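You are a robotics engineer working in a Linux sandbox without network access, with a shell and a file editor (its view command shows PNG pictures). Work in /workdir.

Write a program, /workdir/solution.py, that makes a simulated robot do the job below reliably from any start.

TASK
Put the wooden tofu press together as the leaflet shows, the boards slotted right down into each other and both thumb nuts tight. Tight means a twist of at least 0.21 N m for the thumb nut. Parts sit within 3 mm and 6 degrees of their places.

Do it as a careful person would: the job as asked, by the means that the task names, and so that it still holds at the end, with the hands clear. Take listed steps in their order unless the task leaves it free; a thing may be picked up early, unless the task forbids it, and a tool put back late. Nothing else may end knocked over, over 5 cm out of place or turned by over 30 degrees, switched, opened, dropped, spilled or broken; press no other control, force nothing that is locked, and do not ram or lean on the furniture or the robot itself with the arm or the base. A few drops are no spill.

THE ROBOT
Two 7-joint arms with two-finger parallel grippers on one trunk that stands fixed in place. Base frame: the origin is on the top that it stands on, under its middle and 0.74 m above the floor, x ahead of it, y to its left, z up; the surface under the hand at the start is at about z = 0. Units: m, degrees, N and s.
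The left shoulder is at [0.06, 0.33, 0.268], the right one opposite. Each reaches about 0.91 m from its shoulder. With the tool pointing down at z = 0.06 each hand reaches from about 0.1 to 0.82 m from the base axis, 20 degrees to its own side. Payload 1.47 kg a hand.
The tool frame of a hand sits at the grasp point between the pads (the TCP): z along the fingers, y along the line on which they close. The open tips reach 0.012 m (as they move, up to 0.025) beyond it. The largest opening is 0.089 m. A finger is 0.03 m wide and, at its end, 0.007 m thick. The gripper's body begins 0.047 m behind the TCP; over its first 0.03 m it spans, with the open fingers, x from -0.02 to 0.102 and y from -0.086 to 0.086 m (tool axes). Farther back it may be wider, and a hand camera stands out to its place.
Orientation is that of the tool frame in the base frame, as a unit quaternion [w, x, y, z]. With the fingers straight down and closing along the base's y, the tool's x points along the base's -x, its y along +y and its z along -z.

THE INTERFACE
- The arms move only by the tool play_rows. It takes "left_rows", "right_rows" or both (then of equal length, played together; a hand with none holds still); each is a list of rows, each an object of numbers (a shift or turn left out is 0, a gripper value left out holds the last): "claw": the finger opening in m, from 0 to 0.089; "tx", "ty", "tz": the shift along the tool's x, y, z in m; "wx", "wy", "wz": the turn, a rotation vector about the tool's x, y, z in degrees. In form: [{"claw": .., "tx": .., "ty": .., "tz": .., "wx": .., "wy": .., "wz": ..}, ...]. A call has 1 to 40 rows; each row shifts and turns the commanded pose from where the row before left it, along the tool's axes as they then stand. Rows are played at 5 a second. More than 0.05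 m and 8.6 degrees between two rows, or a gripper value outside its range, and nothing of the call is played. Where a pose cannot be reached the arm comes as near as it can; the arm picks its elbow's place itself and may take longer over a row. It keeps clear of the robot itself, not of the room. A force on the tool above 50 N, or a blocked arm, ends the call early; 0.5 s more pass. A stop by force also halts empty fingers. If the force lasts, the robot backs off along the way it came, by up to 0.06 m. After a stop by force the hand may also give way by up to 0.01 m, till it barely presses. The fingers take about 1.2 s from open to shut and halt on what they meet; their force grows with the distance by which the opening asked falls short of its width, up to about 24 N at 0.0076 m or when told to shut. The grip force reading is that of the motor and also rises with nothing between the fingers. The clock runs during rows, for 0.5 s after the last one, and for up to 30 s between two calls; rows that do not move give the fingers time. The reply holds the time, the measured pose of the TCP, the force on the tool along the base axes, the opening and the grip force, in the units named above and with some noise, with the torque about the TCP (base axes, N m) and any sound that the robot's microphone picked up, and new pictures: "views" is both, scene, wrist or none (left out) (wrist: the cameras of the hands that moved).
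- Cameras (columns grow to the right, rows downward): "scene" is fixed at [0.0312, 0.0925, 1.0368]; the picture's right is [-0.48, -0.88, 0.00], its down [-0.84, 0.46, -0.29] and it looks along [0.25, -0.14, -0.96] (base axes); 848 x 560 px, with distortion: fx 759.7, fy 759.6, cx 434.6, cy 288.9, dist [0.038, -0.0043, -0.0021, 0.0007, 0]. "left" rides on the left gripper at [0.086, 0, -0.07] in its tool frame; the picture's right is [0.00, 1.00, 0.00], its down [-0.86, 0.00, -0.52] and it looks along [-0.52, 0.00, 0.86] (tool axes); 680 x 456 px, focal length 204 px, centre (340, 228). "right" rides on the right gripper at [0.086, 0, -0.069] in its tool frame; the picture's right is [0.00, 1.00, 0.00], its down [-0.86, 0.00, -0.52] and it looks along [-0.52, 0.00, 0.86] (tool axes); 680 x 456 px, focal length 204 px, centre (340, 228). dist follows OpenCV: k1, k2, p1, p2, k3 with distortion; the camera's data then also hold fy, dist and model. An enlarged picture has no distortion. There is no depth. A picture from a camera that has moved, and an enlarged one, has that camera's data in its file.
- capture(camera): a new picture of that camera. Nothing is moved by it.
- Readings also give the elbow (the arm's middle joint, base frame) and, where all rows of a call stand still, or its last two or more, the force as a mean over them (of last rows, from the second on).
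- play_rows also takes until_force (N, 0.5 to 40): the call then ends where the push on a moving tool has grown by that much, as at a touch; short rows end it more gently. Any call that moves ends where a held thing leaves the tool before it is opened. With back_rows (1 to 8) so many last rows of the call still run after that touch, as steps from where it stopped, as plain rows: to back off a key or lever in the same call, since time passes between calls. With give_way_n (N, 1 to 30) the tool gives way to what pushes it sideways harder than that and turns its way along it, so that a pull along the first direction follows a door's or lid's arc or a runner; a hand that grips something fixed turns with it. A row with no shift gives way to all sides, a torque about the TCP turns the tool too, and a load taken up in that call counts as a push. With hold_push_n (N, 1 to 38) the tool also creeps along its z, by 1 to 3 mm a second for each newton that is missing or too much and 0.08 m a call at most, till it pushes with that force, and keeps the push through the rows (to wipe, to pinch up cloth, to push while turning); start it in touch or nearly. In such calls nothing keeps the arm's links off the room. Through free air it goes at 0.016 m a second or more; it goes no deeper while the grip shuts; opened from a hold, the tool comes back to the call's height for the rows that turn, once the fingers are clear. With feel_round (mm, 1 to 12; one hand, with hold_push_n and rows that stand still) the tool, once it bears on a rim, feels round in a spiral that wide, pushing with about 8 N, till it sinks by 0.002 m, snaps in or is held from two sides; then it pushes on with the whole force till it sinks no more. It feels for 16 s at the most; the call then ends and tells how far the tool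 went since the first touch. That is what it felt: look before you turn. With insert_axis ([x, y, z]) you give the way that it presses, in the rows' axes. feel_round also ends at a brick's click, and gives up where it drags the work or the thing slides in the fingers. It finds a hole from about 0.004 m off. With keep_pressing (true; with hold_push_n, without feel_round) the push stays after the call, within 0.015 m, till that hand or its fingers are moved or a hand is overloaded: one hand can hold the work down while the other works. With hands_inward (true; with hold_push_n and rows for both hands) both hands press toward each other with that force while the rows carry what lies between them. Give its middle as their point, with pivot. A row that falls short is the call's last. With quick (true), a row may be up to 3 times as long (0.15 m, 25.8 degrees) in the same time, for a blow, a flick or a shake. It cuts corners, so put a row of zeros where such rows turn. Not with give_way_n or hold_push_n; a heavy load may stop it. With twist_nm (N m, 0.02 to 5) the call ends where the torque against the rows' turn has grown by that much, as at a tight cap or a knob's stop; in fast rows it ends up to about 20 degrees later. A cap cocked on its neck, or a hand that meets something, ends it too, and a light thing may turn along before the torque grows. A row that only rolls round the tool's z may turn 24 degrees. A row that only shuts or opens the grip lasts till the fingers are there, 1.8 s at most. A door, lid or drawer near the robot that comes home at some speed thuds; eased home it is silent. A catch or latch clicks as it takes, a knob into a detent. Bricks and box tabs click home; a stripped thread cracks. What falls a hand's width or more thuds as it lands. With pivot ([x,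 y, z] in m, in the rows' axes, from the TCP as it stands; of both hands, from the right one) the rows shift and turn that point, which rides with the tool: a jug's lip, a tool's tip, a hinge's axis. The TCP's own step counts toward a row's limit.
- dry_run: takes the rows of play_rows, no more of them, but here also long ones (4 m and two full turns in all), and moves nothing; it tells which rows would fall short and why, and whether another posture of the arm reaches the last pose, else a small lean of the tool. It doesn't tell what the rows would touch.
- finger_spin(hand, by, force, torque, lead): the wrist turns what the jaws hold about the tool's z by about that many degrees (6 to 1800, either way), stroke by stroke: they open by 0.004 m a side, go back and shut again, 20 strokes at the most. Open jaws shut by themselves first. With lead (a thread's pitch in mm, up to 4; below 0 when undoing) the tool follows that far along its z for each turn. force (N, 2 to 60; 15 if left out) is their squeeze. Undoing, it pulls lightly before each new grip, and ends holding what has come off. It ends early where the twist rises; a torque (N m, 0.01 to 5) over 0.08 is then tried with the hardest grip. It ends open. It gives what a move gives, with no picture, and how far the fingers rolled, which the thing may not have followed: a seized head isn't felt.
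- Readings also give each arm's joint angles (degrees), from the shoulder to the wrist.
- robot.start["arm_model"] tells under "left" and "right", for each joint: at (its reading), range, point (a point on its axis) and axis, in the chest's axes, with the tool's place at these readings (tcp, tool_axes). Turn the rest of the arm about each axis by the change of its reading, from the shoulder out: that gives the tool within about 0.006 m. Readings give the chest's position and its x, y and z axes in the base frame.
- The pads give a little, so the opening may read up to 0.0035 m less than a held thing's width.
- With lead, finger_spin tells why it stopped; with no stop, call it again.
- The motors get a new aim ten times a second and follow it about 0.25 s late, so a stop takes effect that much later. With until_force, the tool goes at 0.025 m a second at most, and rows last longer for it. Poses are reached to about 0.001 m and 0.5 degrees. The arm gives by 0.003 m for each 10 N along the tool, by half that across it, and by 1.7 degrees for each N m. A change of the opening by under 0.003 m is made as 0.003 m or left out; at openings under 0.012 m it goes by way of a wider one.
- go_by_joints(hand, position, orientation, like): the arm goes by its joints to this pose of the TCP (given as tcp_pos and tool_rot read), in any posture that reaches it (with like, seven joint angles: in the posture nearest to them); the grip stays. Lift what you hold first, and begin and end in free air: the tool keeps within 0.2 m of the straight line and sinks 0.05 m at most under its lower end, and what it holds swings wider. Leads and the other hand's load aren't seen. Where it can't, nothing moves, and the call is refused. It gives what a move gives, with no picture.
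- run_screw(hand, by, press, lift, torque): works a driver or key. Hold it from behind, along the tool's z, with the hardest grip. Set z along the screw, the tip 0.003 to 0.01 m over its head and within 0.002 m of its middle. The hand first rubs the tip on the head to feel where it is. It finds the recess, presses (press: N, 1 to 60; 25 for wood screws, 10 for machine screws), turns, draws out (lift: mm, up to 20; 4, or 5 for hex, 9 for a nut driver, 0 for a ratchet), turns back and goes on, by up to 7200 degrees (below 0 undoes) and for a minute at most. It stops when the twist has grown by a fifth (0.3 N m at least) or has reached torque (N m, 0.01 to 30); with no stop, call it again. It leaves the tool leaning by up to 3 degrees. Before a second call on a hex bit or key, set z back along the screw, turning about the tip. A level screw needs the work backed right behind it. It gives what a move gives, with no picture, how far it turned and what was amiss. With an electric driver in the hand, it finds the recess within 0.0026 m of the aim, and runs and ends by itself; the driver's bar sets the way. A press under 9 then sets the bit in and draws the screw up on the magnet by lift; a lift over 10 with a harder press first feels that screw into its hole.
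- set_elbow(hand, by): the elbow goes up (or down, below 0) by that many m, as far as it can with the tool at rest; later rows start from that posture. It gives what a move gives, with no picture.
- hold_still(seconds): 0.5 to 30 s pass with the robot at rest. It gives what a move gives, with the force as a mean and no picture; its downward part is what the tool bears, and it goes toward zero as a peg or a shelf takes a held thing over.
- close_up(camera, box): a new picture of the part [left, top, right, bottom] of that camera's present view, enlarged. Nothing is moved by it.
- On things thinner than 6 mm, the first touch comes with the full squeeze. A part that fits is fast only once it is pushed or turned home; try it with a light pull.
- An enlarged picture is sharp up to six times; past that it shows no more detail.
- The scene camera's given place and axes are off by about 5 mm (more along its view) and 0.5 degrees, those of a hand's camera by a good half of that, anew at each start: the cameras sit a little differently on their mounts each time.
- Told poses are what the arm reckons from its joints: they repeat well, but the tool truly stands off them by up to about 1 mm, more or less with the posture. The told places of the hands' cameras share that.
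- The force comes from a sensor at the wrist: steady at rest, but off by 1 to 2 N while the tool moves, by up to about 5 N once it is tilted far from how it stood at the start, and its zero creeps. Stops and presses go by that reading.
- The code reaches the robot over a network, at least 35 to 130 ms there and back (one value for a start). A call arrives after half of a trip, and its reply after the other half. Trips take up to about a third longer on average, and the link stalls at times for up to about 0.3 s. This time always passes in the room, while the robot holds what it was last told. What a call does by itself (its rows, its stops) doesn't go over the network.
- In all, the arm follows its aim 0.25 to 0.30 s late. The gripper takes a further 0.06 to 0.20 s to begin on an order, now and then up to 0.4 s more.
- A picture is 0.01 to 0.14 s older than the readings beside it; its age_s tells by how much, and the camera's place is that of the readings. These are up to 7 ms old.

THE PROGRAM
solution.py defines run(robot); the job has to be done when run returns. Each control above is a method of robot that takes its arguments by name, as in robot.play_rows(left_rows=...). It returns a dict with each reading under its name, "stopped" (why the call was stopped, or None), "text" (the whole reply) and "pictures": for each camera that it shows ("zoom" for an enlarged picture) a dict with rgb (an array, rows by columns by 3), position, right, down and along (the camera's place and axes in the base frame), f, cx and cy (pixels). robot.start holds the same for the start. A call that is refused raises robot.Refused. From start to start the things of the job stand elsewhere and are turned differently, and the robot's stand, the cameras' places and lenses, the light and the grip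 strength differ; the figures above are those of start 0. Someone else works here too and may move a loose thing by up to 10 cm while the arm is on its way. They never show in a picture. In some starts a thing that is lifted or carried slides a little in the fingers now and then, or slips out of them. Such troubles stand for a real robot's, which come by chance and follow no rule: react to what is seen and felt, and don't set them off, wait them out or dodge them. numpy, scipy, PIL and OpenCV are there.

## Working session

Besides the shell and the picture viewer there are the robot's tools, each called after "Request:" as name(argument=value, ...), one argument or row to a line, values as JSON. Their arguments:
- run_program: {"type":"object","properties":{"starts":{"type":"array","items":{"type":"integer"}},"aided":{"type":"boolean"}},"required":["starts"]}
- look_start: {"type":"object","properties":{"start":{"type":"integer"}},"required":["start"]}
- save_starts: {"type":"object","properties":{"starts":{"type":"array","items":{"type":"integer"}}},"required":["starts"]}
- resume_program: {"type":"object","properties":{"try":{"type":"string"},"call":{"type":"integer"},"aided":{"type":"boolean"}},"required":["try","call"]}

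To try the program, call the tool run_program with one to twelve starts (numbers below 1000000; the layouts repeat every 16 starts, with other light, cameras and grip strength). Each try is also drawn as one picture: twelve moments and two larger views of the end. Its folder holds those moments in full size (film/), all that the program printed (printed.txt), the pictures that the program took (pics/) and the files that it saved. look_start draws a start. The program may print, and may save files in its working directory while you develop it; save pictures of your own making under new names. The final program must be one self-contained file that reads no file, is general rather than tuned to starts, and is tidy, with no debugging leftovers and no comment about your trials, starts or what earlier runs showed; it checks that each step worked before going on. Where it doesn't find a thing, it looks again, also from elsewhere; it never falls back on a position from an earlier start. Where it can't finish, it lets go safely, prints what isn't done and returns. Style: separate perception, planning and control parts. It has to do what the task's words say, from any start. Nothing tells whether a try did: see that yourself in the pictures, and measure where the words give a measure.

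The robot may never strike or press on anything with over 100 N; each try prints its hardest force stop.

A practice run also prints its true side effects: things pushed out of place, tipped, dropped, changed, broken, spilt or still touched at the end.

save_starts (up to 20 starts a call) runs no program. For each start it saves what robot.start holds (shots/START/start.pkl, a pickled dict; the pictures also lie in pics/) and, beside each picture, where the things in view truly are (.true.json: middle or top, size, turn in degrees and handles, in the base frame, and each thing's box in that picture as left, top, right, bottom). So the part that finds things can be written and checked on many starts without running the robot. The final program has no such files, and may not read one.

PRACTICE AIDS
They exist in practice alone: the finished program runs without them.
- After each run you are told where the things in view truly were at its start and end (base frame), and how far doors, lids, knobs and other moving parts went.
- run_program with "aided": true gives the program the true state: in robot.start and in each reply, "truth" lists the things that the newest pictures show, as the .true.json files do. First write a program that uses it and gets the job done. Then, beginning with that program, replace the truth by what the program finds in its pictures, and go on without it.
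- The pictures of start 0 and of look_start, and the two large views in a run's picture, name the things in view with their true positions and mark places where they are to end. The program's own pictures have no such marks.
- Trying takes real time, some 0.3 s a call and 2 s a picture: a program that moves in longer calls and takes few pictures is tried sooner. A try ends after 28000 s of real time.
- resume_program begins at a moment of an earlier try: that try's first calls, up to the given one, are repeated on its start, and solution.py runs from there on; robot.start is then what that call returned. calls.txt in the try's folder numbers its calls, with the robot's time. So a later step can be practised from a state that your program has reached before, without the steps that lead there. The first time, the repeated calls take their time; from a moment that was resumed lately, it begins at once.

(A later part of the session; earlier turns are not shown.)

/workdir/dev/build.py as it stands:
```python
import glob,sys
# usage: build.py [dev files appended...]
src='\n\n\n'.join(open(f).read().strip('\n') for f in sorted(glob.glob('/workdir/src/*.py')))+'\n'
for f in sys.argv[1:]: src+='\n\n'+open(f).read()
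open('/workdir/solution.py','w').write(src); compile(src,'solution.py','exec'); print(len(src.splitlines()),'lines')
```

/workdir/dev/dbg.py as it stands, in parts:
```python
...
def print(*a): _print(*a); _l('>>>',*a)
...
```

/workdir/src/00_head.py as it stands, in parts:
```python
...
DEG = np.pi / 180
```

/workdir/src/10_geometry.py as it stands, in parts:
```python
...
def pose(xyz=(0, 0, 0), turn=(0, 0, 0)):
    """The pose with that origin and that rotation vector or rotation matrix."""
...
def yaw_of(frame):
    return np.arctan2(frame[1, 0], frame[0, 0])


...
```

Request:
resume_program(
  try="024_start48",
  call=445,
  aided=true,
)

```text
start 48: the program ran to its end; ended at 803 s after 57 calls; force stops 0; side effects: none; picture: runs/025_start48/film.png
truly, at the start (base frame, m): tofu press base middle [0.266, 0.01, 0.067], turned 79.0 degrees; drain plate middle [0.169, 0.215, 0.006], turned -87.0 degrees; long side board middle [0.403, -0.149, 0.04], turned 176.0 degrees; short end board middle [0.352, -0.304, 0.035], turned -156.0 degrees; long side board middle [0.4, -0.191, 0.04], turned 176.0 degrees; short end board middle [0.369, -0.343, 0.035], turned -156.0 degrees; wooden plunger middle [0.423, 0.221, 0.029], turned -93.0 degrees; press bar middle [0.451, -0.002, 0.007], turned 95.0 degrees; rubber buffer middle [0.342, 0.241, 0.008], turned 53.0 degrees; rubber buffer middle [0.213, 0.302, 0.008], turned 35.0 degrees; thumb nut middle [0.212, -0.161, 0.009], turned 72.0 degrees; thumb nut middle [0.147, -0.216, 0.009], turned 69.0 degrees; long board rack middle [0.402, -0.17, 0.01], turned -94.0 degrees; leaflet middle [0.606, 0.021, 0.133], turned -91.0 degrees; iron pot prong middle [0.345, 0.425, 0.044],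 turned -180.0 degrees; iron pot prong middle [0.345, 0.465, 0.044], turned -180.0 degrees
truly, at the end (base frame, m): tofu press base middle [0.266, 0.01, 0.067], turned 77.0 degrees; long side board middle [0.233, 0.017, 0.043], turned -103.0 degrees; short end board middle [0.254, -0.043, 0.048], turned 167.0 degrees; long side board middle [0.3, 0.002, 0.043], turned -103.0 degrees; short end board middle [0.278, 0.062, 0.048], turned 167.0 degrees; wooden plunger middle [0.266, 0.008, 0.064], turned -103.0 degrees; press bar middle [0.267, 0.01, 0.102], turned 77.0 degrees; rubber buffer middle [0.246, -0.076, 0.117], turned 39.0 degrees; rubber buffer middle [0.286, 0.095, 0.117], turned 116.0 degrees; thumb nut middle [0.247, -0.076, 0.134], turned 117.0 degrees; thumb nut middle [0.147, -0.216, 0.009], turned 69.0 degrees; long board rack middle [0.402, -0.17, 0.01], turned -94.0 degrees; short board rack middle [0.361, -0.323, 0.01], turned -66.0 degrees; leaflet middle [0.606, 0.021, 0.133], turned -91.0 degrees
.8 -76.2 153.5] yaw -11.0 [-0.2, -0.5, 0.2] tz 0.02 op 40.0  [('tofu ', [0.266, 0.009, 0.067], 78.0), ('thumb', [0.248, -0.077, 0.141], 34.0)]
s0 t696 [248.1 -75.3 153.4] yaw -101.1 [2.7, 1.3, -0.2] tz 0.05 op 30.8  
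s1 t700 [247.5 -75.9 153.4] yaw -101.1 [2.1, 1.3, -0.3] tz 0.04 op 30.8  
s2 t704 [247.9 -75.9 153.5] yaw -101.2 [1.2, 2.2, 0.3] tz 0.04 op 30.8  
s3 t709 [247.7 -76.4 154.2] yaw -100.9 [1.9, -0.1, -0.2] tz -0.02 op 30.8  
s4 t713 [247.1 -76.5 153.2] yaw -101.2 [0.3, -0.3, 0.1] tz 0.02 op 30.8  
s5 t718 [246.3 -76.7 153.4] yaw -101.1 [0.0, -3.8, -0.2] tz 0.05 op 30.8  [('tofu ', [0.266, 0.009, 0.067], 77.0), ('thumb', [0.247, -0.077, 0.139], -147.0)]
s6 t722 [246.  -77.4 153.9] yaw -101.0 [-1.8, -3.6, -0.2] tz 0.03 op 30.8  
s7 t727 [246.3 -77.2 153.5] yaw -101.1 [-1.6, -2.6, -0.2] tz 0.02 op 30.8  
s8 t732 [246.8 -76.8 153. ] yaw -101.2 [-0.8, -3.2, -0.4] tz 0.04 op 30.8  
s9 t736 [247.  -75.9 153.1] yaw -101.1 [0.4, 0.7, 0.0] tz 0.0 op 30.8  
s10 t741 [247.1 -76.  153.7] yaw -101.0 [0.1, 0.7, -0.2] tz 0.0 op 30.8  
s11 t746 [246.9 -76.2 153.3] yaw -100.9 [-0.7, 0.3, -0.1] tz -0.01 op 30.8  [('tofu ', [0.267, 0.01, 0.067], 77.0), ('thumb', [0.247, -0.076, 0.137], 33.0)]
s12 t750 [246.9 -75.9 153.9] yaw -101.1 [0.4, -0.2, -0.3] tz 0.06 op 30.8  
s13 t755 [246.9 -75.9 153.5] yaw -100.9 [0.1, 0.9, -0.4] tz -0.02 op 30.8  
s14 t760 [247.1 -76.5 153.3] yaw -101.1 [-0.1, 0.5, 0.0] tz 0.01 op 30.8  
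s15 t765 [246.9 -76.  153.2] yaw -100.8 [-0.2, -0.1, -0.3] tz 0.01 op 30.8  
s16 t771 [246.3 -75.8 152.8] yaw -101.1 [-0.5, -0.2, -1.3] tz 0.02 op 30.8  
s17 t776 [246.4 -75.9 153.1] yaw -101.0 [-2.8, 1.7, 0.5] tz 0.03 op 30.8  [('tofu ', [0.266, 0.01, 0.067], 77.0), ('thumb', [0.247, -0.076, 0.136], -147.0)]
s18 t781 [246.5 -76.6 153. ] yaw -101.3 [0.0, -2.9, -0.6] tz 0.04 op 30.8  
s19 t785 [246.5 -76.5 153.6] yaw -101.3 [-2.1, -2.1, -0.4] tz 0.02 op 30.8  
s20 t789 [246.1 -76.3 153.3] yaw -101.2 [-0.3, -3.0, -0.6] tz 0.01 op 30.8  
s21 t794 [246.2 -76.6 153.4] yaw -101.4 [-1.5, -2.8, -0.4] tz 0.02 op 31.2  
s22 t798 [246.5 -76.4 152.8] yaw -100.9 [-1.0, -3.1, -0.5] tz 0.11 op 31.2  
s23 t802 [247.1 -76.1 153.8] yaw -16.6 [-0.2, -0.7, -0.4] tz -0.06 op 31.2 stopped in row 3 (left hand): the torque grew by the amount  [('tofu ', [0.266, 0.01, 0.067], 77.0), ('thumb', [0.247, -0.076, 0.134], 117.0)]
open t803 [247.1 -76.1 153.8] yaw -16.4 [-0.3, 0.0, -0.4] tz 0.03 op 40.0  [('tofu ', [0.266, 0.01, 0.067], 77.0), ('thumb', [0.247, -0.076, 0.134], 117.0)]
```

```bash
cd /workdir; tail -n 3 runs/025_start48/calls.txt; cat > dev/e1.py <<'E'
np.set_printoptions(precision=2,suppress=True,linewidth=200)
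def run(robot):
    s=robot.start; h='left'; st={}
    def rd(r):
        w,*xyz=r[h+'_tool_rot']; st['T']=pose(r[h+'_tcp_pos'],Rotation.from_quat([*xyz,w]).as_matrix()); st['r']=r; return r
    def play(rows,**k): return rd(robot.play_rows(left_rows=rows,**k))
    def show(tag,tr=False):
        r=st['r']; x=''
        if tr: x=[t['yaw'] for t in robot.capture(camera='left')['truth'] if t['name']=='tofu press base' or (t['name']=='thumb nut' and t['centre'][2]>.1)]
        print(tag,'z%.1f'%(st['T'][2,3]*1e3),'yaw %.1f'%(yaw_of(st['T'])/DEG),r[h+'_force'],'tz',r[h+'_wrist_torque'][2],'op %.1f'%(r[h+'_gripper_width']*1e3),(r.get('stopped') or '')[:60],x)
    def mean(n=5): return np.mean([play([{}])[h+'_wrist_torque'][2] for _ in range(n)])
    play([{'tz':-.002}]*2+[{}]); print('zero %.3f'%mean()); show('start',True)
    play([{'claw':0.},{}]); show('grip')
    play([{}]*8,hold_push_n=10); show('push',True); print(st['r']['text'][-300:])
    for k in range(16):
        play([{'wz':1.5}]*2+[{}]); m=mean(3); show('%d %.3f'%(k,m),k%2==1)
    play([{'claw':.04},{}]); show('open',True)
E
python3 dev/build.py dev/e1.py
```

```text
500 801.5 s capture
501 802.9 s play_rows
502 803.0 s capture
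1986 lines
```

Request:
resume_program(
  try="025_start48",
  call=502,
  aided=true,
)

```text
start 48: the program ran to its end; ended at 870 s after 84 calls; force stops 0; side effects: none; picture: runs/026_start48/film.png
truly, at the start (base frame, m): tofu press base middle [0.266, 0.01, 0.067], turned 79.0 degrees; drain plate middle [0.169, 0.215, 0.006], turned -87.0 degrees; long side board middle [0.403, -0.149, 0.04], turned 176.0 degrees; short end board middle [0.352, -0.304, 0.035], turned -156.0 degrees; long side board middle [0.4, -0.191, 0.04], turned 176.0 degrees; short end board middle [0.369, -0.343, 0.035], turned -156.0 degrees; wooden plunger middle [0.423, 0.221, 0.029], turned -93.0 degrees; press bar middle [0.451, -0.002, 0.007], turned 95.0 degrees; rubber buffer middle [0.342, 0.241, 0.008], turned 53.0 degrees; rubber buffer middle [0.213, 0.302, 0.008], turned 35.0 degrees; thumb nut middle [0.212, -0.161, 0.009], turned 72.0 degrees; thumb nut middle [0.147, -0.216, 0.009], turned 69.0 degrees; long board rack middle [0.402, -0.17, 0.01], turned -94.0 degrees; leaflet middle [0.606, 0.021, 0.133], turned -91.0 degrees; iron pot prong middle [0.345, 0.425, 0.044], turned -180.0 degrees; iron pot prong middle [0.345, 0.465, 0.044], turned -180.0 degrees
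truly, at the end (base frame, m): tofu press base middle [0.266, 0.01, 0.067], turned 77.0 degrees; long side board middle [0.233, 0.017, 0.043], turned -103.0 degrees; short end board middle [0.254, -0.043, 0.048], turned 167.0 degrees; long side board middle [0.3, 0.002, 0.043], turned -103.0 degrees; short end board middle [0.279, 0.062, 0.048], turned 167.0 degrees; wooden plunger middle [0.266, 0.008, 0.064], turned -103.0 degrees; press bar middle [0.267, 0.01, 0.102], turned 77.0 degrees; rubber buffer middle [0.246, -0.076, 0.117], turned 38.0 degrees; rubber buffer middle [0.286, 0.095, 0.117], turned 116.0 degrees; thumb nut middle [0.247, -0.076, 0.134], turned 91.0 degrees; thumb nut middle [0.147, -0.216, 0.009], turned 69.0 degrees; long board rack middle [0.402, -0.17, 0.01], turned -94.0 degrees; short board rack middle [0.361, -0.323, 0.01], turned -66.0 degrees; leaflet middle [0.606, 0.021, 0.133], turned -91.0 degrees
zero 0.020
start z157.8 yaw -16.6 [-0.5, -0.3, -0.7] tz 0.02 op 40.0  [77.0, 117.0]
grip z157.9 yaw -16.6 [-0.3, -0.8, -0.6] tz 0.0 op 31.2  
push z157.9 yaw -16.6 [-2.6, 3.5, 8.1] tz 0.05 op 31.2  [77.0, 117.0]
joint angles: [72.1, -3.0, -76.5, 45.2, 3.3, 129.9, -2.3]
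right_elbow: [0.1084, -0.349, 0.5607]
left joints allow a turn about the tool's z of: [220.0, -120.0]
chest position: [-0.0001, 0.0001, 0.268]
chest axes: [[1.0, 0.0, 0.0001], [0.0, 1.0, 0.0], [-0.0001, 0.0, 1.0]]
head pan, tilt: [-6.1, 62.9]
0 0.067 z157.8 yaw -19.3 [-2.9, 3.6, 7.9] tz 0.04 op 31.2  
1 0.097 z157.7 yaw -22.3 [-2.7, 4.0, 8.3] tz 0.09 op 30.8  [77.0, 112.0]
2 0.123 z157.7 yaw -25.2 [-2.4, 3.5, 7.7] tz 0.15 op 30.8  
3 0.117 z157.6 yaw -28.4 [-2.6, 4.1, 8.5] tz 0.09 op 30.8  [77.0, 107.0]
4 0.133 z157.6 yaw -30.9 [-2.5, 3.7, 7.9] tz 0.14 op 30.8  
5 0.170 z157.5 yaw -34.3 [-1.6, 1.1, 6.9] tz 0.24 op 30.8  [77.0, 102.0]
6 0.210 z157.4 yaw -37.1 [-0.9, 1.7, 7.4] tz 0.21 op 31.2  
7 0.177 z157.3 yaw -40.1 [-2.8, 1.6, 7.7] tz 0.1 op 31.2  [77.0, 97.0]
8 0.247 z157.2 yaw -43.2 [-1.0, 0.4, 6.7] tz 0.17 op 31.2  
9 0.213 z157.0 yaw -46.0 [-0.4, 0.1, 6.5] tz 0.2 op 31.2  [77.0, 94.0]
10 0.220 z156.9 yaw -49.1 [-2.0, -0.2, 4.9] tz 0.13 op 31.6  
11 0.243 z156.8 yaw -51.8 [-1.0, -0.5, 4.6] tz 0.22 op 31.6  [77.0, 92.0]
12 0.180 z156.5 yaw -55.1 [-0.9, -0.5, 4.5] tz 0.22 op 32.0  
13 0.210 z156.2 yaw -58.0 [-1.0, -0.4, 4.5] tz 0.19 op 32.0  [77.0, 92.0]
14 0.193 z156.1 yaw -61.2 [0.6, -2.6, 2.9] tz 0.22 op 32.0  
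15 0.113 z155.9 yaw -64.1 [-1.1, -0.9, 3.5] tz 0.04 op 31.6  [77.0, 91.0]
open z153.4 yaw -64.7 [-0.4, -0.2, -0.3] tz 0.01 op 39.6  [77.0, 91.0]
```

```bash
cd /workdir; cat runs/026_start48/printed.txt | head -24
```

```text
zero 0.020
start z157.8 yaw -16.6 [-0.5, -0.3, -0.7] tz 0.02 op 40.0  [77.0, 117.0]
grip z157.9 yaw -16.6 [-0.3, -0.8, -0.6] tz 0.0 op 31.2  
push z157.9 yaw -16.6 [-2.6, 3.5, 8.1] tz 0.05 op 31.2  [77.0, 117.0]
joint angles: [72.1, -3.0, -76.5, 45.2, 3.3, 129.9, -2.3]
right_elbow: [0.1084, -0.349, 0.5607]
left joints allow a turn about the tool's z of: [220.0, -120.0]
chest position: [-0.0001, 0.0001, 0.268]
chest axes: [[1.0, 0.0, 0.0001], [0.0, 1.0, 0.0], [-0.0001, 0.0, 1.0]]
head pan, tilt: [-6.1, 62.9]
0 0.067 z157.8 yaw -19.3 [-2.9, 3.6, 7.9] tz 0.04 op 31.2  
1 0.097 z157.7 yaw -22.3 [-2.7, 4.0, 8.3] tz 0.09 op 30.8  [77.0, 112.0]
2 0.123 z157.7 yaw -25.2 [-2.4, 3.5, 7.7] tz 0.15 op 30.8  
3 0.117 z157.6 yaw -28.4 [-2.6, 4.1, 8.5] tz 0.09 op 30.8  [77.0, 107.0]
4 0.133 z157.6 yaw -30.9 [-2.5, 3.7, 7.9] tz 0.14 op 30.8  
5 0.170 z157.5 yaw -34.3 [-1.6, 1.1, 6.9] tz 0.24 op 30.8  [77.0, 102.0]
6 0.210 z157.4 yaw -37.1 [-0.9, 1.7, 7.4] tz 0.21 op 31.2  
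7 0.177 z157.3 yaw -40.1 [-2.8, 1.6, 7.7] tz 0.1 op 31.2  [77.0, 97.0]
8 0.247 z157.2 yaw -43.2 [-1.0, 0.4, 6.7] tz 0.17 op 31.2  
9 0.213 z157.0 yaw -46.0 [-0.4, 0.1, 6.5] tz 0.2 op 31.2  [77.0, 94.0]
10 0.220 z156.9 yaw -49.1 [-2.0, -0.2, 4.9] tz 0.13 op 31.6  
11 0.243 z156.8 yaw -51.8 [-1.0, -0.5, 4.6] tz 0.22 op 31.6  [77.0, 92.0]
12 0.180 z156.5 yaw -55.1 [-0.9, -0.5, 4.5] tz 0.22 op 32.0  
13 0.210 z156.2 yaw -58.0 [-1.0, -0.4, 4.5] tz 0.19 op 32.0  [77.0, 92.0]
```

```bash
cd /workdir; cat > dev/e1.py <<'E'
np.set_printoptions(precision=2,suppress=True,linewidth=200)
def run(robot):
    s=robot.start; h='left'; st={}
    def rd(r):
        w,*xyz=r[h+'_tool_rot']; st['T']=pose(r[h+'_tcp_pos'],Rotation.from_quat([*xyz,w]).as_matrix()); st['r']=r; return r
    def play(rows,**k): return rd(robot.play_rows(left_rows=rows,**k))
    def show(tag,tr=False):
        r=st['r']; x=''
        if tr: x=[t['yaw'] for t in robot.capture(camera='left')['truth'] if t['name']=='tofu press base' or (t['name']=='thumb nut' and t['centre'][2]>.1)]
        print(tag,'z%.1f'%(st['T'][2,3]*1e3),'yaw %.1f'%(yaw_of(st['T'])/DEG),r[h+'_force'],'op %.1f'%(r[h+'_gripper_width']*1e3),r[h+'_gripper_force'],(r.get('stopped') or '')[:60],x)
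    def mean(n=5): return np.mean([play([{}])[h+'_wrist_torque'][2] for _ in range(n)])
    play([{'tz':.002}]*4+[{}]); print('zero %.3f'%mean()); show('start',True)
    play([{'claw':0.},{}]); show('grip')
    play([{'wz':3.}]*6+[{}]); show('pre',True)
    play([{}]*5,hold_push_n=5); show('push')
    for k in range(10):
        play([{'wz':1.5}]*2+[{}]); m=mean(4); show('%d %.3f'%(k,m),k%2==1)
    play([{'claw':.04},{}]+[{'wz':-24.}]*2+[{}]); show('open',True)
    play([{'claw':0.},{}]); play([{}]*5,hold_push_n=5); play([{'wz':24.}]*4+[{}]); show('fast',True)
    play([{'claw':.04},{}]+[{'wz':-24.}]*4+[{}])
    r=rd(robot.finger_spin(hand=h,by=60,force=60,torque=.5,lead=1.25)); show('spin',True); print(r['text'][-150:])
E
python3 dev/build.py dev/e1.py
```

```text
1990 lines
```

Request:
resume_program(
  try="025_start48",
  call=502,
  aided=true,
)

```text
start 48: the program ran to its end; ended at 874 s after 75 calls; force stops 0; side effects: none; picture: runs/027_start48/film.png
truly, at the start (base frame, m): tofu press base middle [0.266, 0.01, 0.067], turned 79.0 degrees; drain plate middle [0.169, 0.215, 0.006], turned -87.0 degrees; long side board middle [0.403, -0.149, 0.04], turned 176.0 degrees; short end board middle [0.352, -0.304, 0.035], turned -156.0 degrees; long side board middle [0.4, -0.191, 0.04], turned 176.0 degrees; short end board middle [0.369, -0.343, 0.035], turned -156.0 degrees; wooden plunger middle [0.423, 0.221, 0.029], turned -93.0 degrees; press bar middle [0.451, -0.002, 0.007], turned 95.0 degrees; rubber buffer middle [0.342, 0.241, 0.008], turned 53.0 degrees; rubber buffer middle [0.213, 0.302, 0.008], turned 35.0 degrees; thumb nut middle [0.212, -0.161, 0.009], turned 72.0 degrees; thumb nut middle [0.147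, -0.216, 0.009], turned 69.0 degrees; long board rack middle [0.402, -0.17, 0.01], turned -94.0 degrees; leaflet middle [0.606, 0.021, 0.133], turned -91.0 degrees; iron pot prong middle [0.345, 0.425, 0.044], turned -180.0 degrees; iron pot prong middle [0.345, 0.465, 0.044], turned -180.0 degrees
truly, at the end (base frame, m): tofu press base middle [0.295, 0.008, 0.067], turned 52.0 degrees; long side board middle [0.268, 0.029, 0.043], turned -128.0 degrees; short end board middle [0.262, -0.035, 0.048], turned 142.0 degrees; long side board middle [0.322, -0.013, 0.043], turned -128.0 degrees; short end board middle [0.328, 0.051, 0.048], turned 142.0 degrees; wooden plunger middle [0.294, 0.007, 0.064], turned -128.0 degrees; press bar middle [0.296, 0.008, 0.102], turned 52.0 degrees; rubber buffer middle [0.24, -0.061, 0.117], turned 13.0 degrees; rubber buffer middle [0.349, 0.078, 0.117], turned 90.0 degrees; thumb nut middle [0.241, -0.061, 0.134], turned 59.0 degrees; thumb nut middle [0.147, -0.216, 0.009], turned 69.0 degrees; long board rack middle [0.402, -0.17, 0.01], turned -94.0 degrees; short board rack middle [0.361, -0.323, 0.01], turned -66.0 degrees; leaflet middle [0.606, 0.021, 0.133], turned -91.0 degrees
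zero 0.022
start z145.5 yaw -16.4 [-0.5, 0.1, -0.4] op 40.0 0.2  [77.0, 117.0]
grip z145.6 yaw -16.4 [-0.2, 1.1, -0.1] op 30.8 27.7  
pre z145.6 yaw -34.0 [-0.5, -0.5, -0.2] op 30.8 27.9  [77.0, 100.0]
push z145.6 yaw -34.3 [-0.7, -0.2, 2.3] op 30.8 27.7  
0 0.215 z145.5 yaw -37.3 [-1.2, 1.5, 4.1] op 30.8 28.1  
1 0.230 z145.5 yaw -40.1 [-1.3, -1.4, 3.6] op 30.8 28.0  [77.0, 96.0]
2 0.265 z145.4 yaw -43.1 [-1.1, -1.4, 3.7] op 30.8 27.6  
3 0.258 z145.4 yaw -46.0 [-1.5, -0.7, 5.0] op 30.8 27.6  [77.0, 91.0]
4 0.253 z145.3 yaw -49.0 [-0.9, -2.1, 2.6] op 30.8 28.3  
5 0.273 z145.1 yaw -52.1 [-0.8, -1.9, 3.7] op 31.2 27.9  [77.0, 87.0]
6 0.240 z145.0 yaw -55.3 [-0.9, -1.7, 3.9] op 31.2 28.3  
7 0.188 z144.8 yaw -58.2 [-1.3, -1.0, 4.2] op 31.6 27.9  [77.0, 86.0]
8 0.220 z144.7 yaw -61.0 [-1.3, -2.7, 2.2] op 31.6 28.0  
9 0.140 z144.7 yaw -64.2 [-1.5, -2.1, 2.5] op 31.6 28.2  [77.0, 86.0]
open z143.1 yaw -16.2 [-0.5, -0.1, -0.3] op 40.4 0.1  [77.0, 86.0]
fast z140.7 yaw -112.0 [-3.8, -1.9, 0.6] op 30.4 27.9  [75.0, 83.0]
spin z141.8 yaw -76.5 [-0.2, -0.3, -0.7] op 46.4 0.0  [52.0, 59.0]
 [-0.0001, 0.0001, 0.268]
chest axes: [[1.0, 0.0, 0.0], [0.0, 1.0, 0.0], [0.0, 0.0, 1.0]]
head pan, tilt: [-6.1, 62.9]
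fingers rolled: 60.0
strokes: 1
```

```bash
cd /workdir; cat > dev/e1.py <<'E'
np.set_printoptions(precision=2,suppress=True,linewidth=200)
def run(robot):
    s=robot.start; h='left'; st={}
    def rd(r):
        w,*xyz=r[h+'_tool_rot']; st['T']=pose(r[h+'_tcp_pos'],Rotation.from_quat([*xyz,w]).as_matrix()); st['r']=r; return r
    def play(rows,**k): return rd(robot.play_rows(left_rows=rows,**k))
    def show(tag,tr=False):
        r=st['r']; x=''
        if tr: x=[t['yaw'] for t in robot.capture(camera='left')['truth'] if t['name']=='tofu press base' or (t['name']=='thumb nut' and t['centre'][2]>.1)]
        print(tag,st['T'][:3,3]*1e3,'yaw %.1f'%(yaw_of(st['T'])/DEG),r[h+'_force'],'op %.1f'%(r[h+'_gripper_width']*1e3),r[h+'_gripper_force'],(r.get('stopped') or '')[:60],x)
    def mean(n=5): return np.mean([play([{}])[h+'_wrist_torque'][2] for _ in range(n)])
    play([{'tz':-.005}]*4+[{'claw':.020},{}]); print('zero %.3f'%mean()); show('start',True)
    play([{'tz':.0015}]*8,until_force=3); show('touch')
    play([{}]*8,hold_push_n=25); show('push',True); print(mean())
    for k in range(16):
        play([{'wz':1.5}]*2+[{}]); m=mean(3); show('%d %.3f'%(k,m),k%2==1)
        if m>.42: break
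    play([{'tz':-.004}]*4+[{}]); show('up',True)
E
python3 dev/build.py dev/e1.py
```

```text
1987 lines
```

Request:
resume_program(
  try="025_start48",
  call=502,
  aided=true,
)

```text
start 48: the program ran to its end; ended at 877 s after 89 calls; force stops 0; side effects: none; picture: runs/028_start48/film.png
truly, at the start (base frame, m): tofu press base middle [0.266, 0.01, 0.067], turned 79.0 degrees; drain plate middle [0.169, 0.215, 0.006], turned -87.0 degrees; long side board middle [0.403, -0.149, 0.04], turned 176.0 degrees; short end board middle [0.352, -0.304, 0.035], turned -156.0 degrees; long side board middle [0.4, -0.191, 0.04], turned 176.0 degrees; short end board middle [0.369, -0.343, 0.035], turned -156.0 degrees; wooden plunger middle [0.423, 0.221, 0.029], turned -93.0 degrees; press bar middle [0.451, -0.002, 0.007], turned 95.0 degrees; rubber buffer middle [0.342, 0.241, 0.008], turned 53.0 degrees; rubber buffer middle [0.213, 0.302, 0.008], turned 35.0 degrees; thumb nut middle [0.212, -0.161, 0.009], turned 72.0 degrees; thumb nut middle [0.147, -0.216, 0.009], turned 69.0 degrees; long board rack middle [0.402, -0.17, 0.01], turned -94.0 degrees; leaflet middle [0.606, 0.021, 0.133], turned -91.0 degrees; iron pot prong middle [0.345, 0.425, 0.044], turned -180.0 degrees; iron pot prong middle [0.345, 0.465, 0.044], turned -180.0 degrees
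truly, at the end (base frame, m): tofu press base middle [0.267, 0.009, 0.067], turned 77.0 degrees; long side board middle [0.234, 0.017, 0.043], turned -103.0 degrees; short end board middle [0.255, -0.044, 0.048], turned 167.0 degrees; long side board middle [0.3, 0.001, 0.043], turned -103.0 degrees; short end board middle [0.278, 0.062, 0.048], turned 167.0 degrees; wooden plunger middle [0.266, 0.008, 0.064], turned -102.0 degrees; press bar middle [0.267, 0.01, 0.102], turned 77.0 degrees; rubber buffer middle [0.247, -0.077, 0.117], turned 39.0 degrees; rubber buffer middle [0.286, 0.095, 0.117], turned 116.0 degrees; thumb nut middle [0.247, -0.076, 0.134], turned 116.0 degrees; thumb nut middle [0.147, -0.216, 0.009], turned 69.0 degrees; long board rack middle [0.402, -0.17, 0.01], turned -94.0 degrees; short board rack middle [0.361, -0.323, 0.01], turned -66.0 degrees; leaflet middle [0.606, 0.021, 0.133], turned -91.0 degrees
zero 0.022
start [246.9 -75.9 173.9] yaw -16.4 [-0.5, 0.0, -0.5] op 20.0 0.0  [77.0, 117.0]
touch [247.2 -76.2 168.3] yaw -16.4 [-0.5, 0.2, 0.1] op 20.0 0.0 stopped in row 6 (left hand): the force on the tool changed  
push [247.  -78.7 167.5] yaw -16.4 [-5.7, 6.1, 24.2] op 20.8 2.0  [77.0, 117.0]
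0.022
0 0.110 [247.  -79.1 167.5] yaw -19.3 [-5.4, 4.9, 23.5] op 20.8 2.4  
1 0.090 [247.  -79.2 167.7] yaw -22.5 [-5.6, 5.3, 24.2] op 20.8 2.5  [77.0, 117.0]
2 0.080 [247.5 -79.4 167.8] yaw -25.5 [-5.5, 3.7, 23.3] op 16.8 1.1  
3 0.113 [247.5 -79.9 167.8] yaw -28.6 [-3.5, 1.9, 22.4] op 16.8 1.3  [77.0, 116.0]
4 0.063 [247.3 -80.5 168. ] yaw -31.5 [-4.0, 2.2, 22.3] op 16.8 0.8  
5 0.080 [247.5 -81.2 167.9] yaw -34.3 [-3.1, -0.1, 21.6] op 16.8 1.2  [77.0, 116.0]
6 0.030 [247.2 -81.9 168.4] yaw -37.3 [-1.3, -0.7, 2.5] op 19.2 0.1  
7 0.030 [247.2 -82.1 168.5] yaw -40.1 [-1.1, -0.3, 2.6] op 19.2 0.0  [77.0, 116.0]
8 0.027 [247.2 -81.5 168.5] yaw -43.3 [-1.0, 0.4, 3.0] op 19.6 0.0  
9 0.030 [247.3 -81.3 168.4] yaw -46.4 [-1.1, 0.2, 2.9] op 19.6 0.0  [77.0, 116.0]
10 0.043 [247.3 -81.1 168.5] yaw -49.2 [-1.6, 0.3, 3.1] op 19.2 0.0  
11 0.040 [247.4 -81.2 168.5] yaw -52.5 [-1.4, 0.5, 3.0] op 19.6 0.0  [77.0, 116.0]
12 0.037 [247.7 -81.4 168.3] yaw -55.2 [-0.9, 1.7, 3.7] op 19.6 0.5  
13 0.027 [247.5 -81.1 168.4] yaw -58.4 [-1.4, 0.5, 3.3] op 19.2 0.1  [77.0, 116.0]
14 0.040 [247.4 -81.3 168.3] yaw -61.1 [-1.3, 1.9, 3.5] op 19.6 0.2  
15 0.033 [248.  -81.2 168.4] yaw -64.2 [-1.0, 1.9, 4.0] op 19.6 0.2  [77.0, 116.0]
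up [247.6 -81.1 183.1] yaw -64.2 [-0.3, -0.1, -0.4] op 19.6 0.0  [77.0, 116.0]
```

```bash
cd /workdir; cat > dev/e1.py <<'E'
np.set_printoptions(precision=2,suppress=True,linewidth=200)
def run(robot):
    s=robot.start; h='right'; st={}
    def rd(r):
        w,*xyz=r[h+'_tool_rot']; st['T']=pose(r[h+'_tcp_pos'],Rotation.from_quat([*xyz,w]).as_matrix()); st['r']=r; return r
    def play(rows,**k): return rd(robot.play_rows(right_rows=rows,**k))
    def show(tag):
        r=st['r']; print(tag,'t%.1f'%r['time_s'],st['T'][:3,3]*1e3,r[h+'_force'],r[h+'_wrist_torque'],(r.get('stopped') or '')[:260])
    rd(s); show('start')
    ax=(-st['T'][2,:3]).tolist()
    r=play([{}]*10,hold_push_n=9,feel_round=2,insert_axis=ax); show('feel'); print([(k,v) for k,v in r.items() if not k.startswith(('left','right','text','pic','chest','truth'))])
    print([(t['name'][:5],t['centre'],t['yaw']) for t in robot.capture(camera=h)['truth'] if 'base' in t['name'] or 'long side' in t['name']])
    play([{'tz':-.01}]*9+[{}]); r=play([{'claw':.03},{},{},{}]); print(r['text'][-200:]); print(list(r))
E
python3 dev/build.py dev/e1.py
```

```text
1982 lines
```

Request:
resume_program(
  try="024_start48",
  call=82,
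  aided=true,
)

```text
start 48: the program ran to its end; ended at 146 s after 4 calls; force stops 0; side effects: none; picture: runs/029_start48/film.png
truly, at the start (base frame, m): tofu press base middle [0.266, 0.01, 0.067], turned 79.0 degrees; drain plate middle [0.169, 0.215, 0.006], turned -87.0 degrees; long side board middle [0.403, -0.149, 0.04], turned 176.0 degrees; short end board middle [0.352, -0.304, 0.035], turned -156.0 degrees; long side board middle [0.4, -0.191, 0.04], turned 176.0 degrees; short end board middle [0.369, -0.343, 0.035], turned -156.0 degrees; wooden plunger middle [0.423, 0.221, 0.029], turned -93.0 degrees; press bar middle [0.451, -0.002, 0.007], turned 95.0 degrees; rubber buffer middle [0.342, 0.241, 0.008], turned 53.0 degrees; rubber buffer middle [0.213, 0.302, 0.008], turned 35.0 degrees; thumb nut middle [0.212, -0.161, 0.009], turned 72.0 degrees; thumb nut middle [0.147, -0.216, 0.009], turned 69.0 degrees; long board rack middle [0.402, -0.17, 0.01], turned -94.0 degrees; leaflet middle [0.606, 0.021, 0.133], turned -91.0 degrees; iron pot prong middle [0.345, 0.425, 0.044], turned -180.0 degrees; iron pot prong middle [0.345, 0.465, 0.044], turned -180.0 degrees
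truly, at the end (base frame, m): tofu press base middle [0.266, 0.01, 0.067], turned 79.0 degrees; drain plate middle [0.265, 0.011, 0.029], turned 79.0 degrees; long side board middle [0.403, -0.149, 0.04], turned 176.0 degrees; short end board middle [0.352, -0.304, 0.035], turned -156.0 degrees; long side board middle [0.29, 0.009, 0.039], turned -97.0 degrees; short end board middle [0.369, -0.343, 0.035], turned -156.0 degrees; wooden plunger middle [0.423, 0.221, 0.029], turned -93.0 degrees; press bar middle [0.451, -0.002, 0.007], turned 95.0 degrees; rubber buffer middle [0.342, 0.241, 0.008], turned 53.0 degrees; rubber buffer middle [0.213, 0.302, 0.008], turned 35.0 degrees; thumb nut middle [0.212, -0.161, 0.009], turned 72.0 degrees; thumb nut middle [0.147, -0.216, 0.009], turned 69.0 degrees; long board rack middle [0.402, -0.17, 0.01], turned -94.0 degrees; leaflet middle [0.606, 0.021, 0.133], turned -91.0 degrees; short board rack middle [0.361, -0.323, 0.01], turned -66.0 degrees; iron pot prong middle [0.345, 0.425, 0.044], turned -180.0 degrees
start t139.2 [299.6   2.9  83.6] [0.1, 0.5, 0.1] [-0.04, 0.07, -0.03] stopped in row 7 (right hand): the force on the tool changed by as much as was asked; the commanded pose now lies on the row's line, as far along as the tool got
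feel t141.5 [300.    3.   74.4] [-0.1, -0.2, 0.8] [-0.01, 0.06, 0.0] stopped in row 9 (right hand): it sank and bears again, or is held from two sides; the commanded pose is now the measured one
[('stopped', 'stopped in row 9 (right hand): it sank and bears again, or is held from two sides; the commanded pose is now the measured one'), ('time_s', 141.5), ('the right tool went since the first touch', [0.0001, 0.0005, -0.0079]), ('head pan, tilt', [-6.1, 62.9]), ('stopped in row 9 (right hand)', 'it sank and bears again, or is held from two sides; the commanded pose is now the measured one')]
[('tofu ', [0.266, 0.01, 0.067], 79.0), ('long ', [0.403, -0.149, 0.04], 176.0), ('long ', [0.3, 0.004, 0.043], -101.0)]
ts allow a turn about the tool's z of: [210.0, -150.0]
chest position: [-0.0001, 0.0001, 0.268]
chest axes: [[1.0, 0.0, 0.0], [0.0, 1.0, 0.0], [0.0, 0.0, 1.0]]
head pan, tilt: [-6.1, 62.9]
heard: thud
['stopped', 'text', 'time_s', 'left_tcp_pos', 'left_tool_rot', 'left_force', 'left_mean force', 'left_wrist_torque', 'left_gripper_width', 'left_gripper_force', 'left_joint angles', 'left_elbow', 'right_tcp_pos', 'right_tool_rot', 'right_force', 'right_mean force', 'right_wrist_torque', 'right_gripper_width', 'right_gripper_force', 'right_joint angles', 'right_elbow', "right joints allow a turn about the tool's z of", 'chest position', 'chest axes', 'head pan, tilt', 'heard', 'truth', 'pictures']
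```

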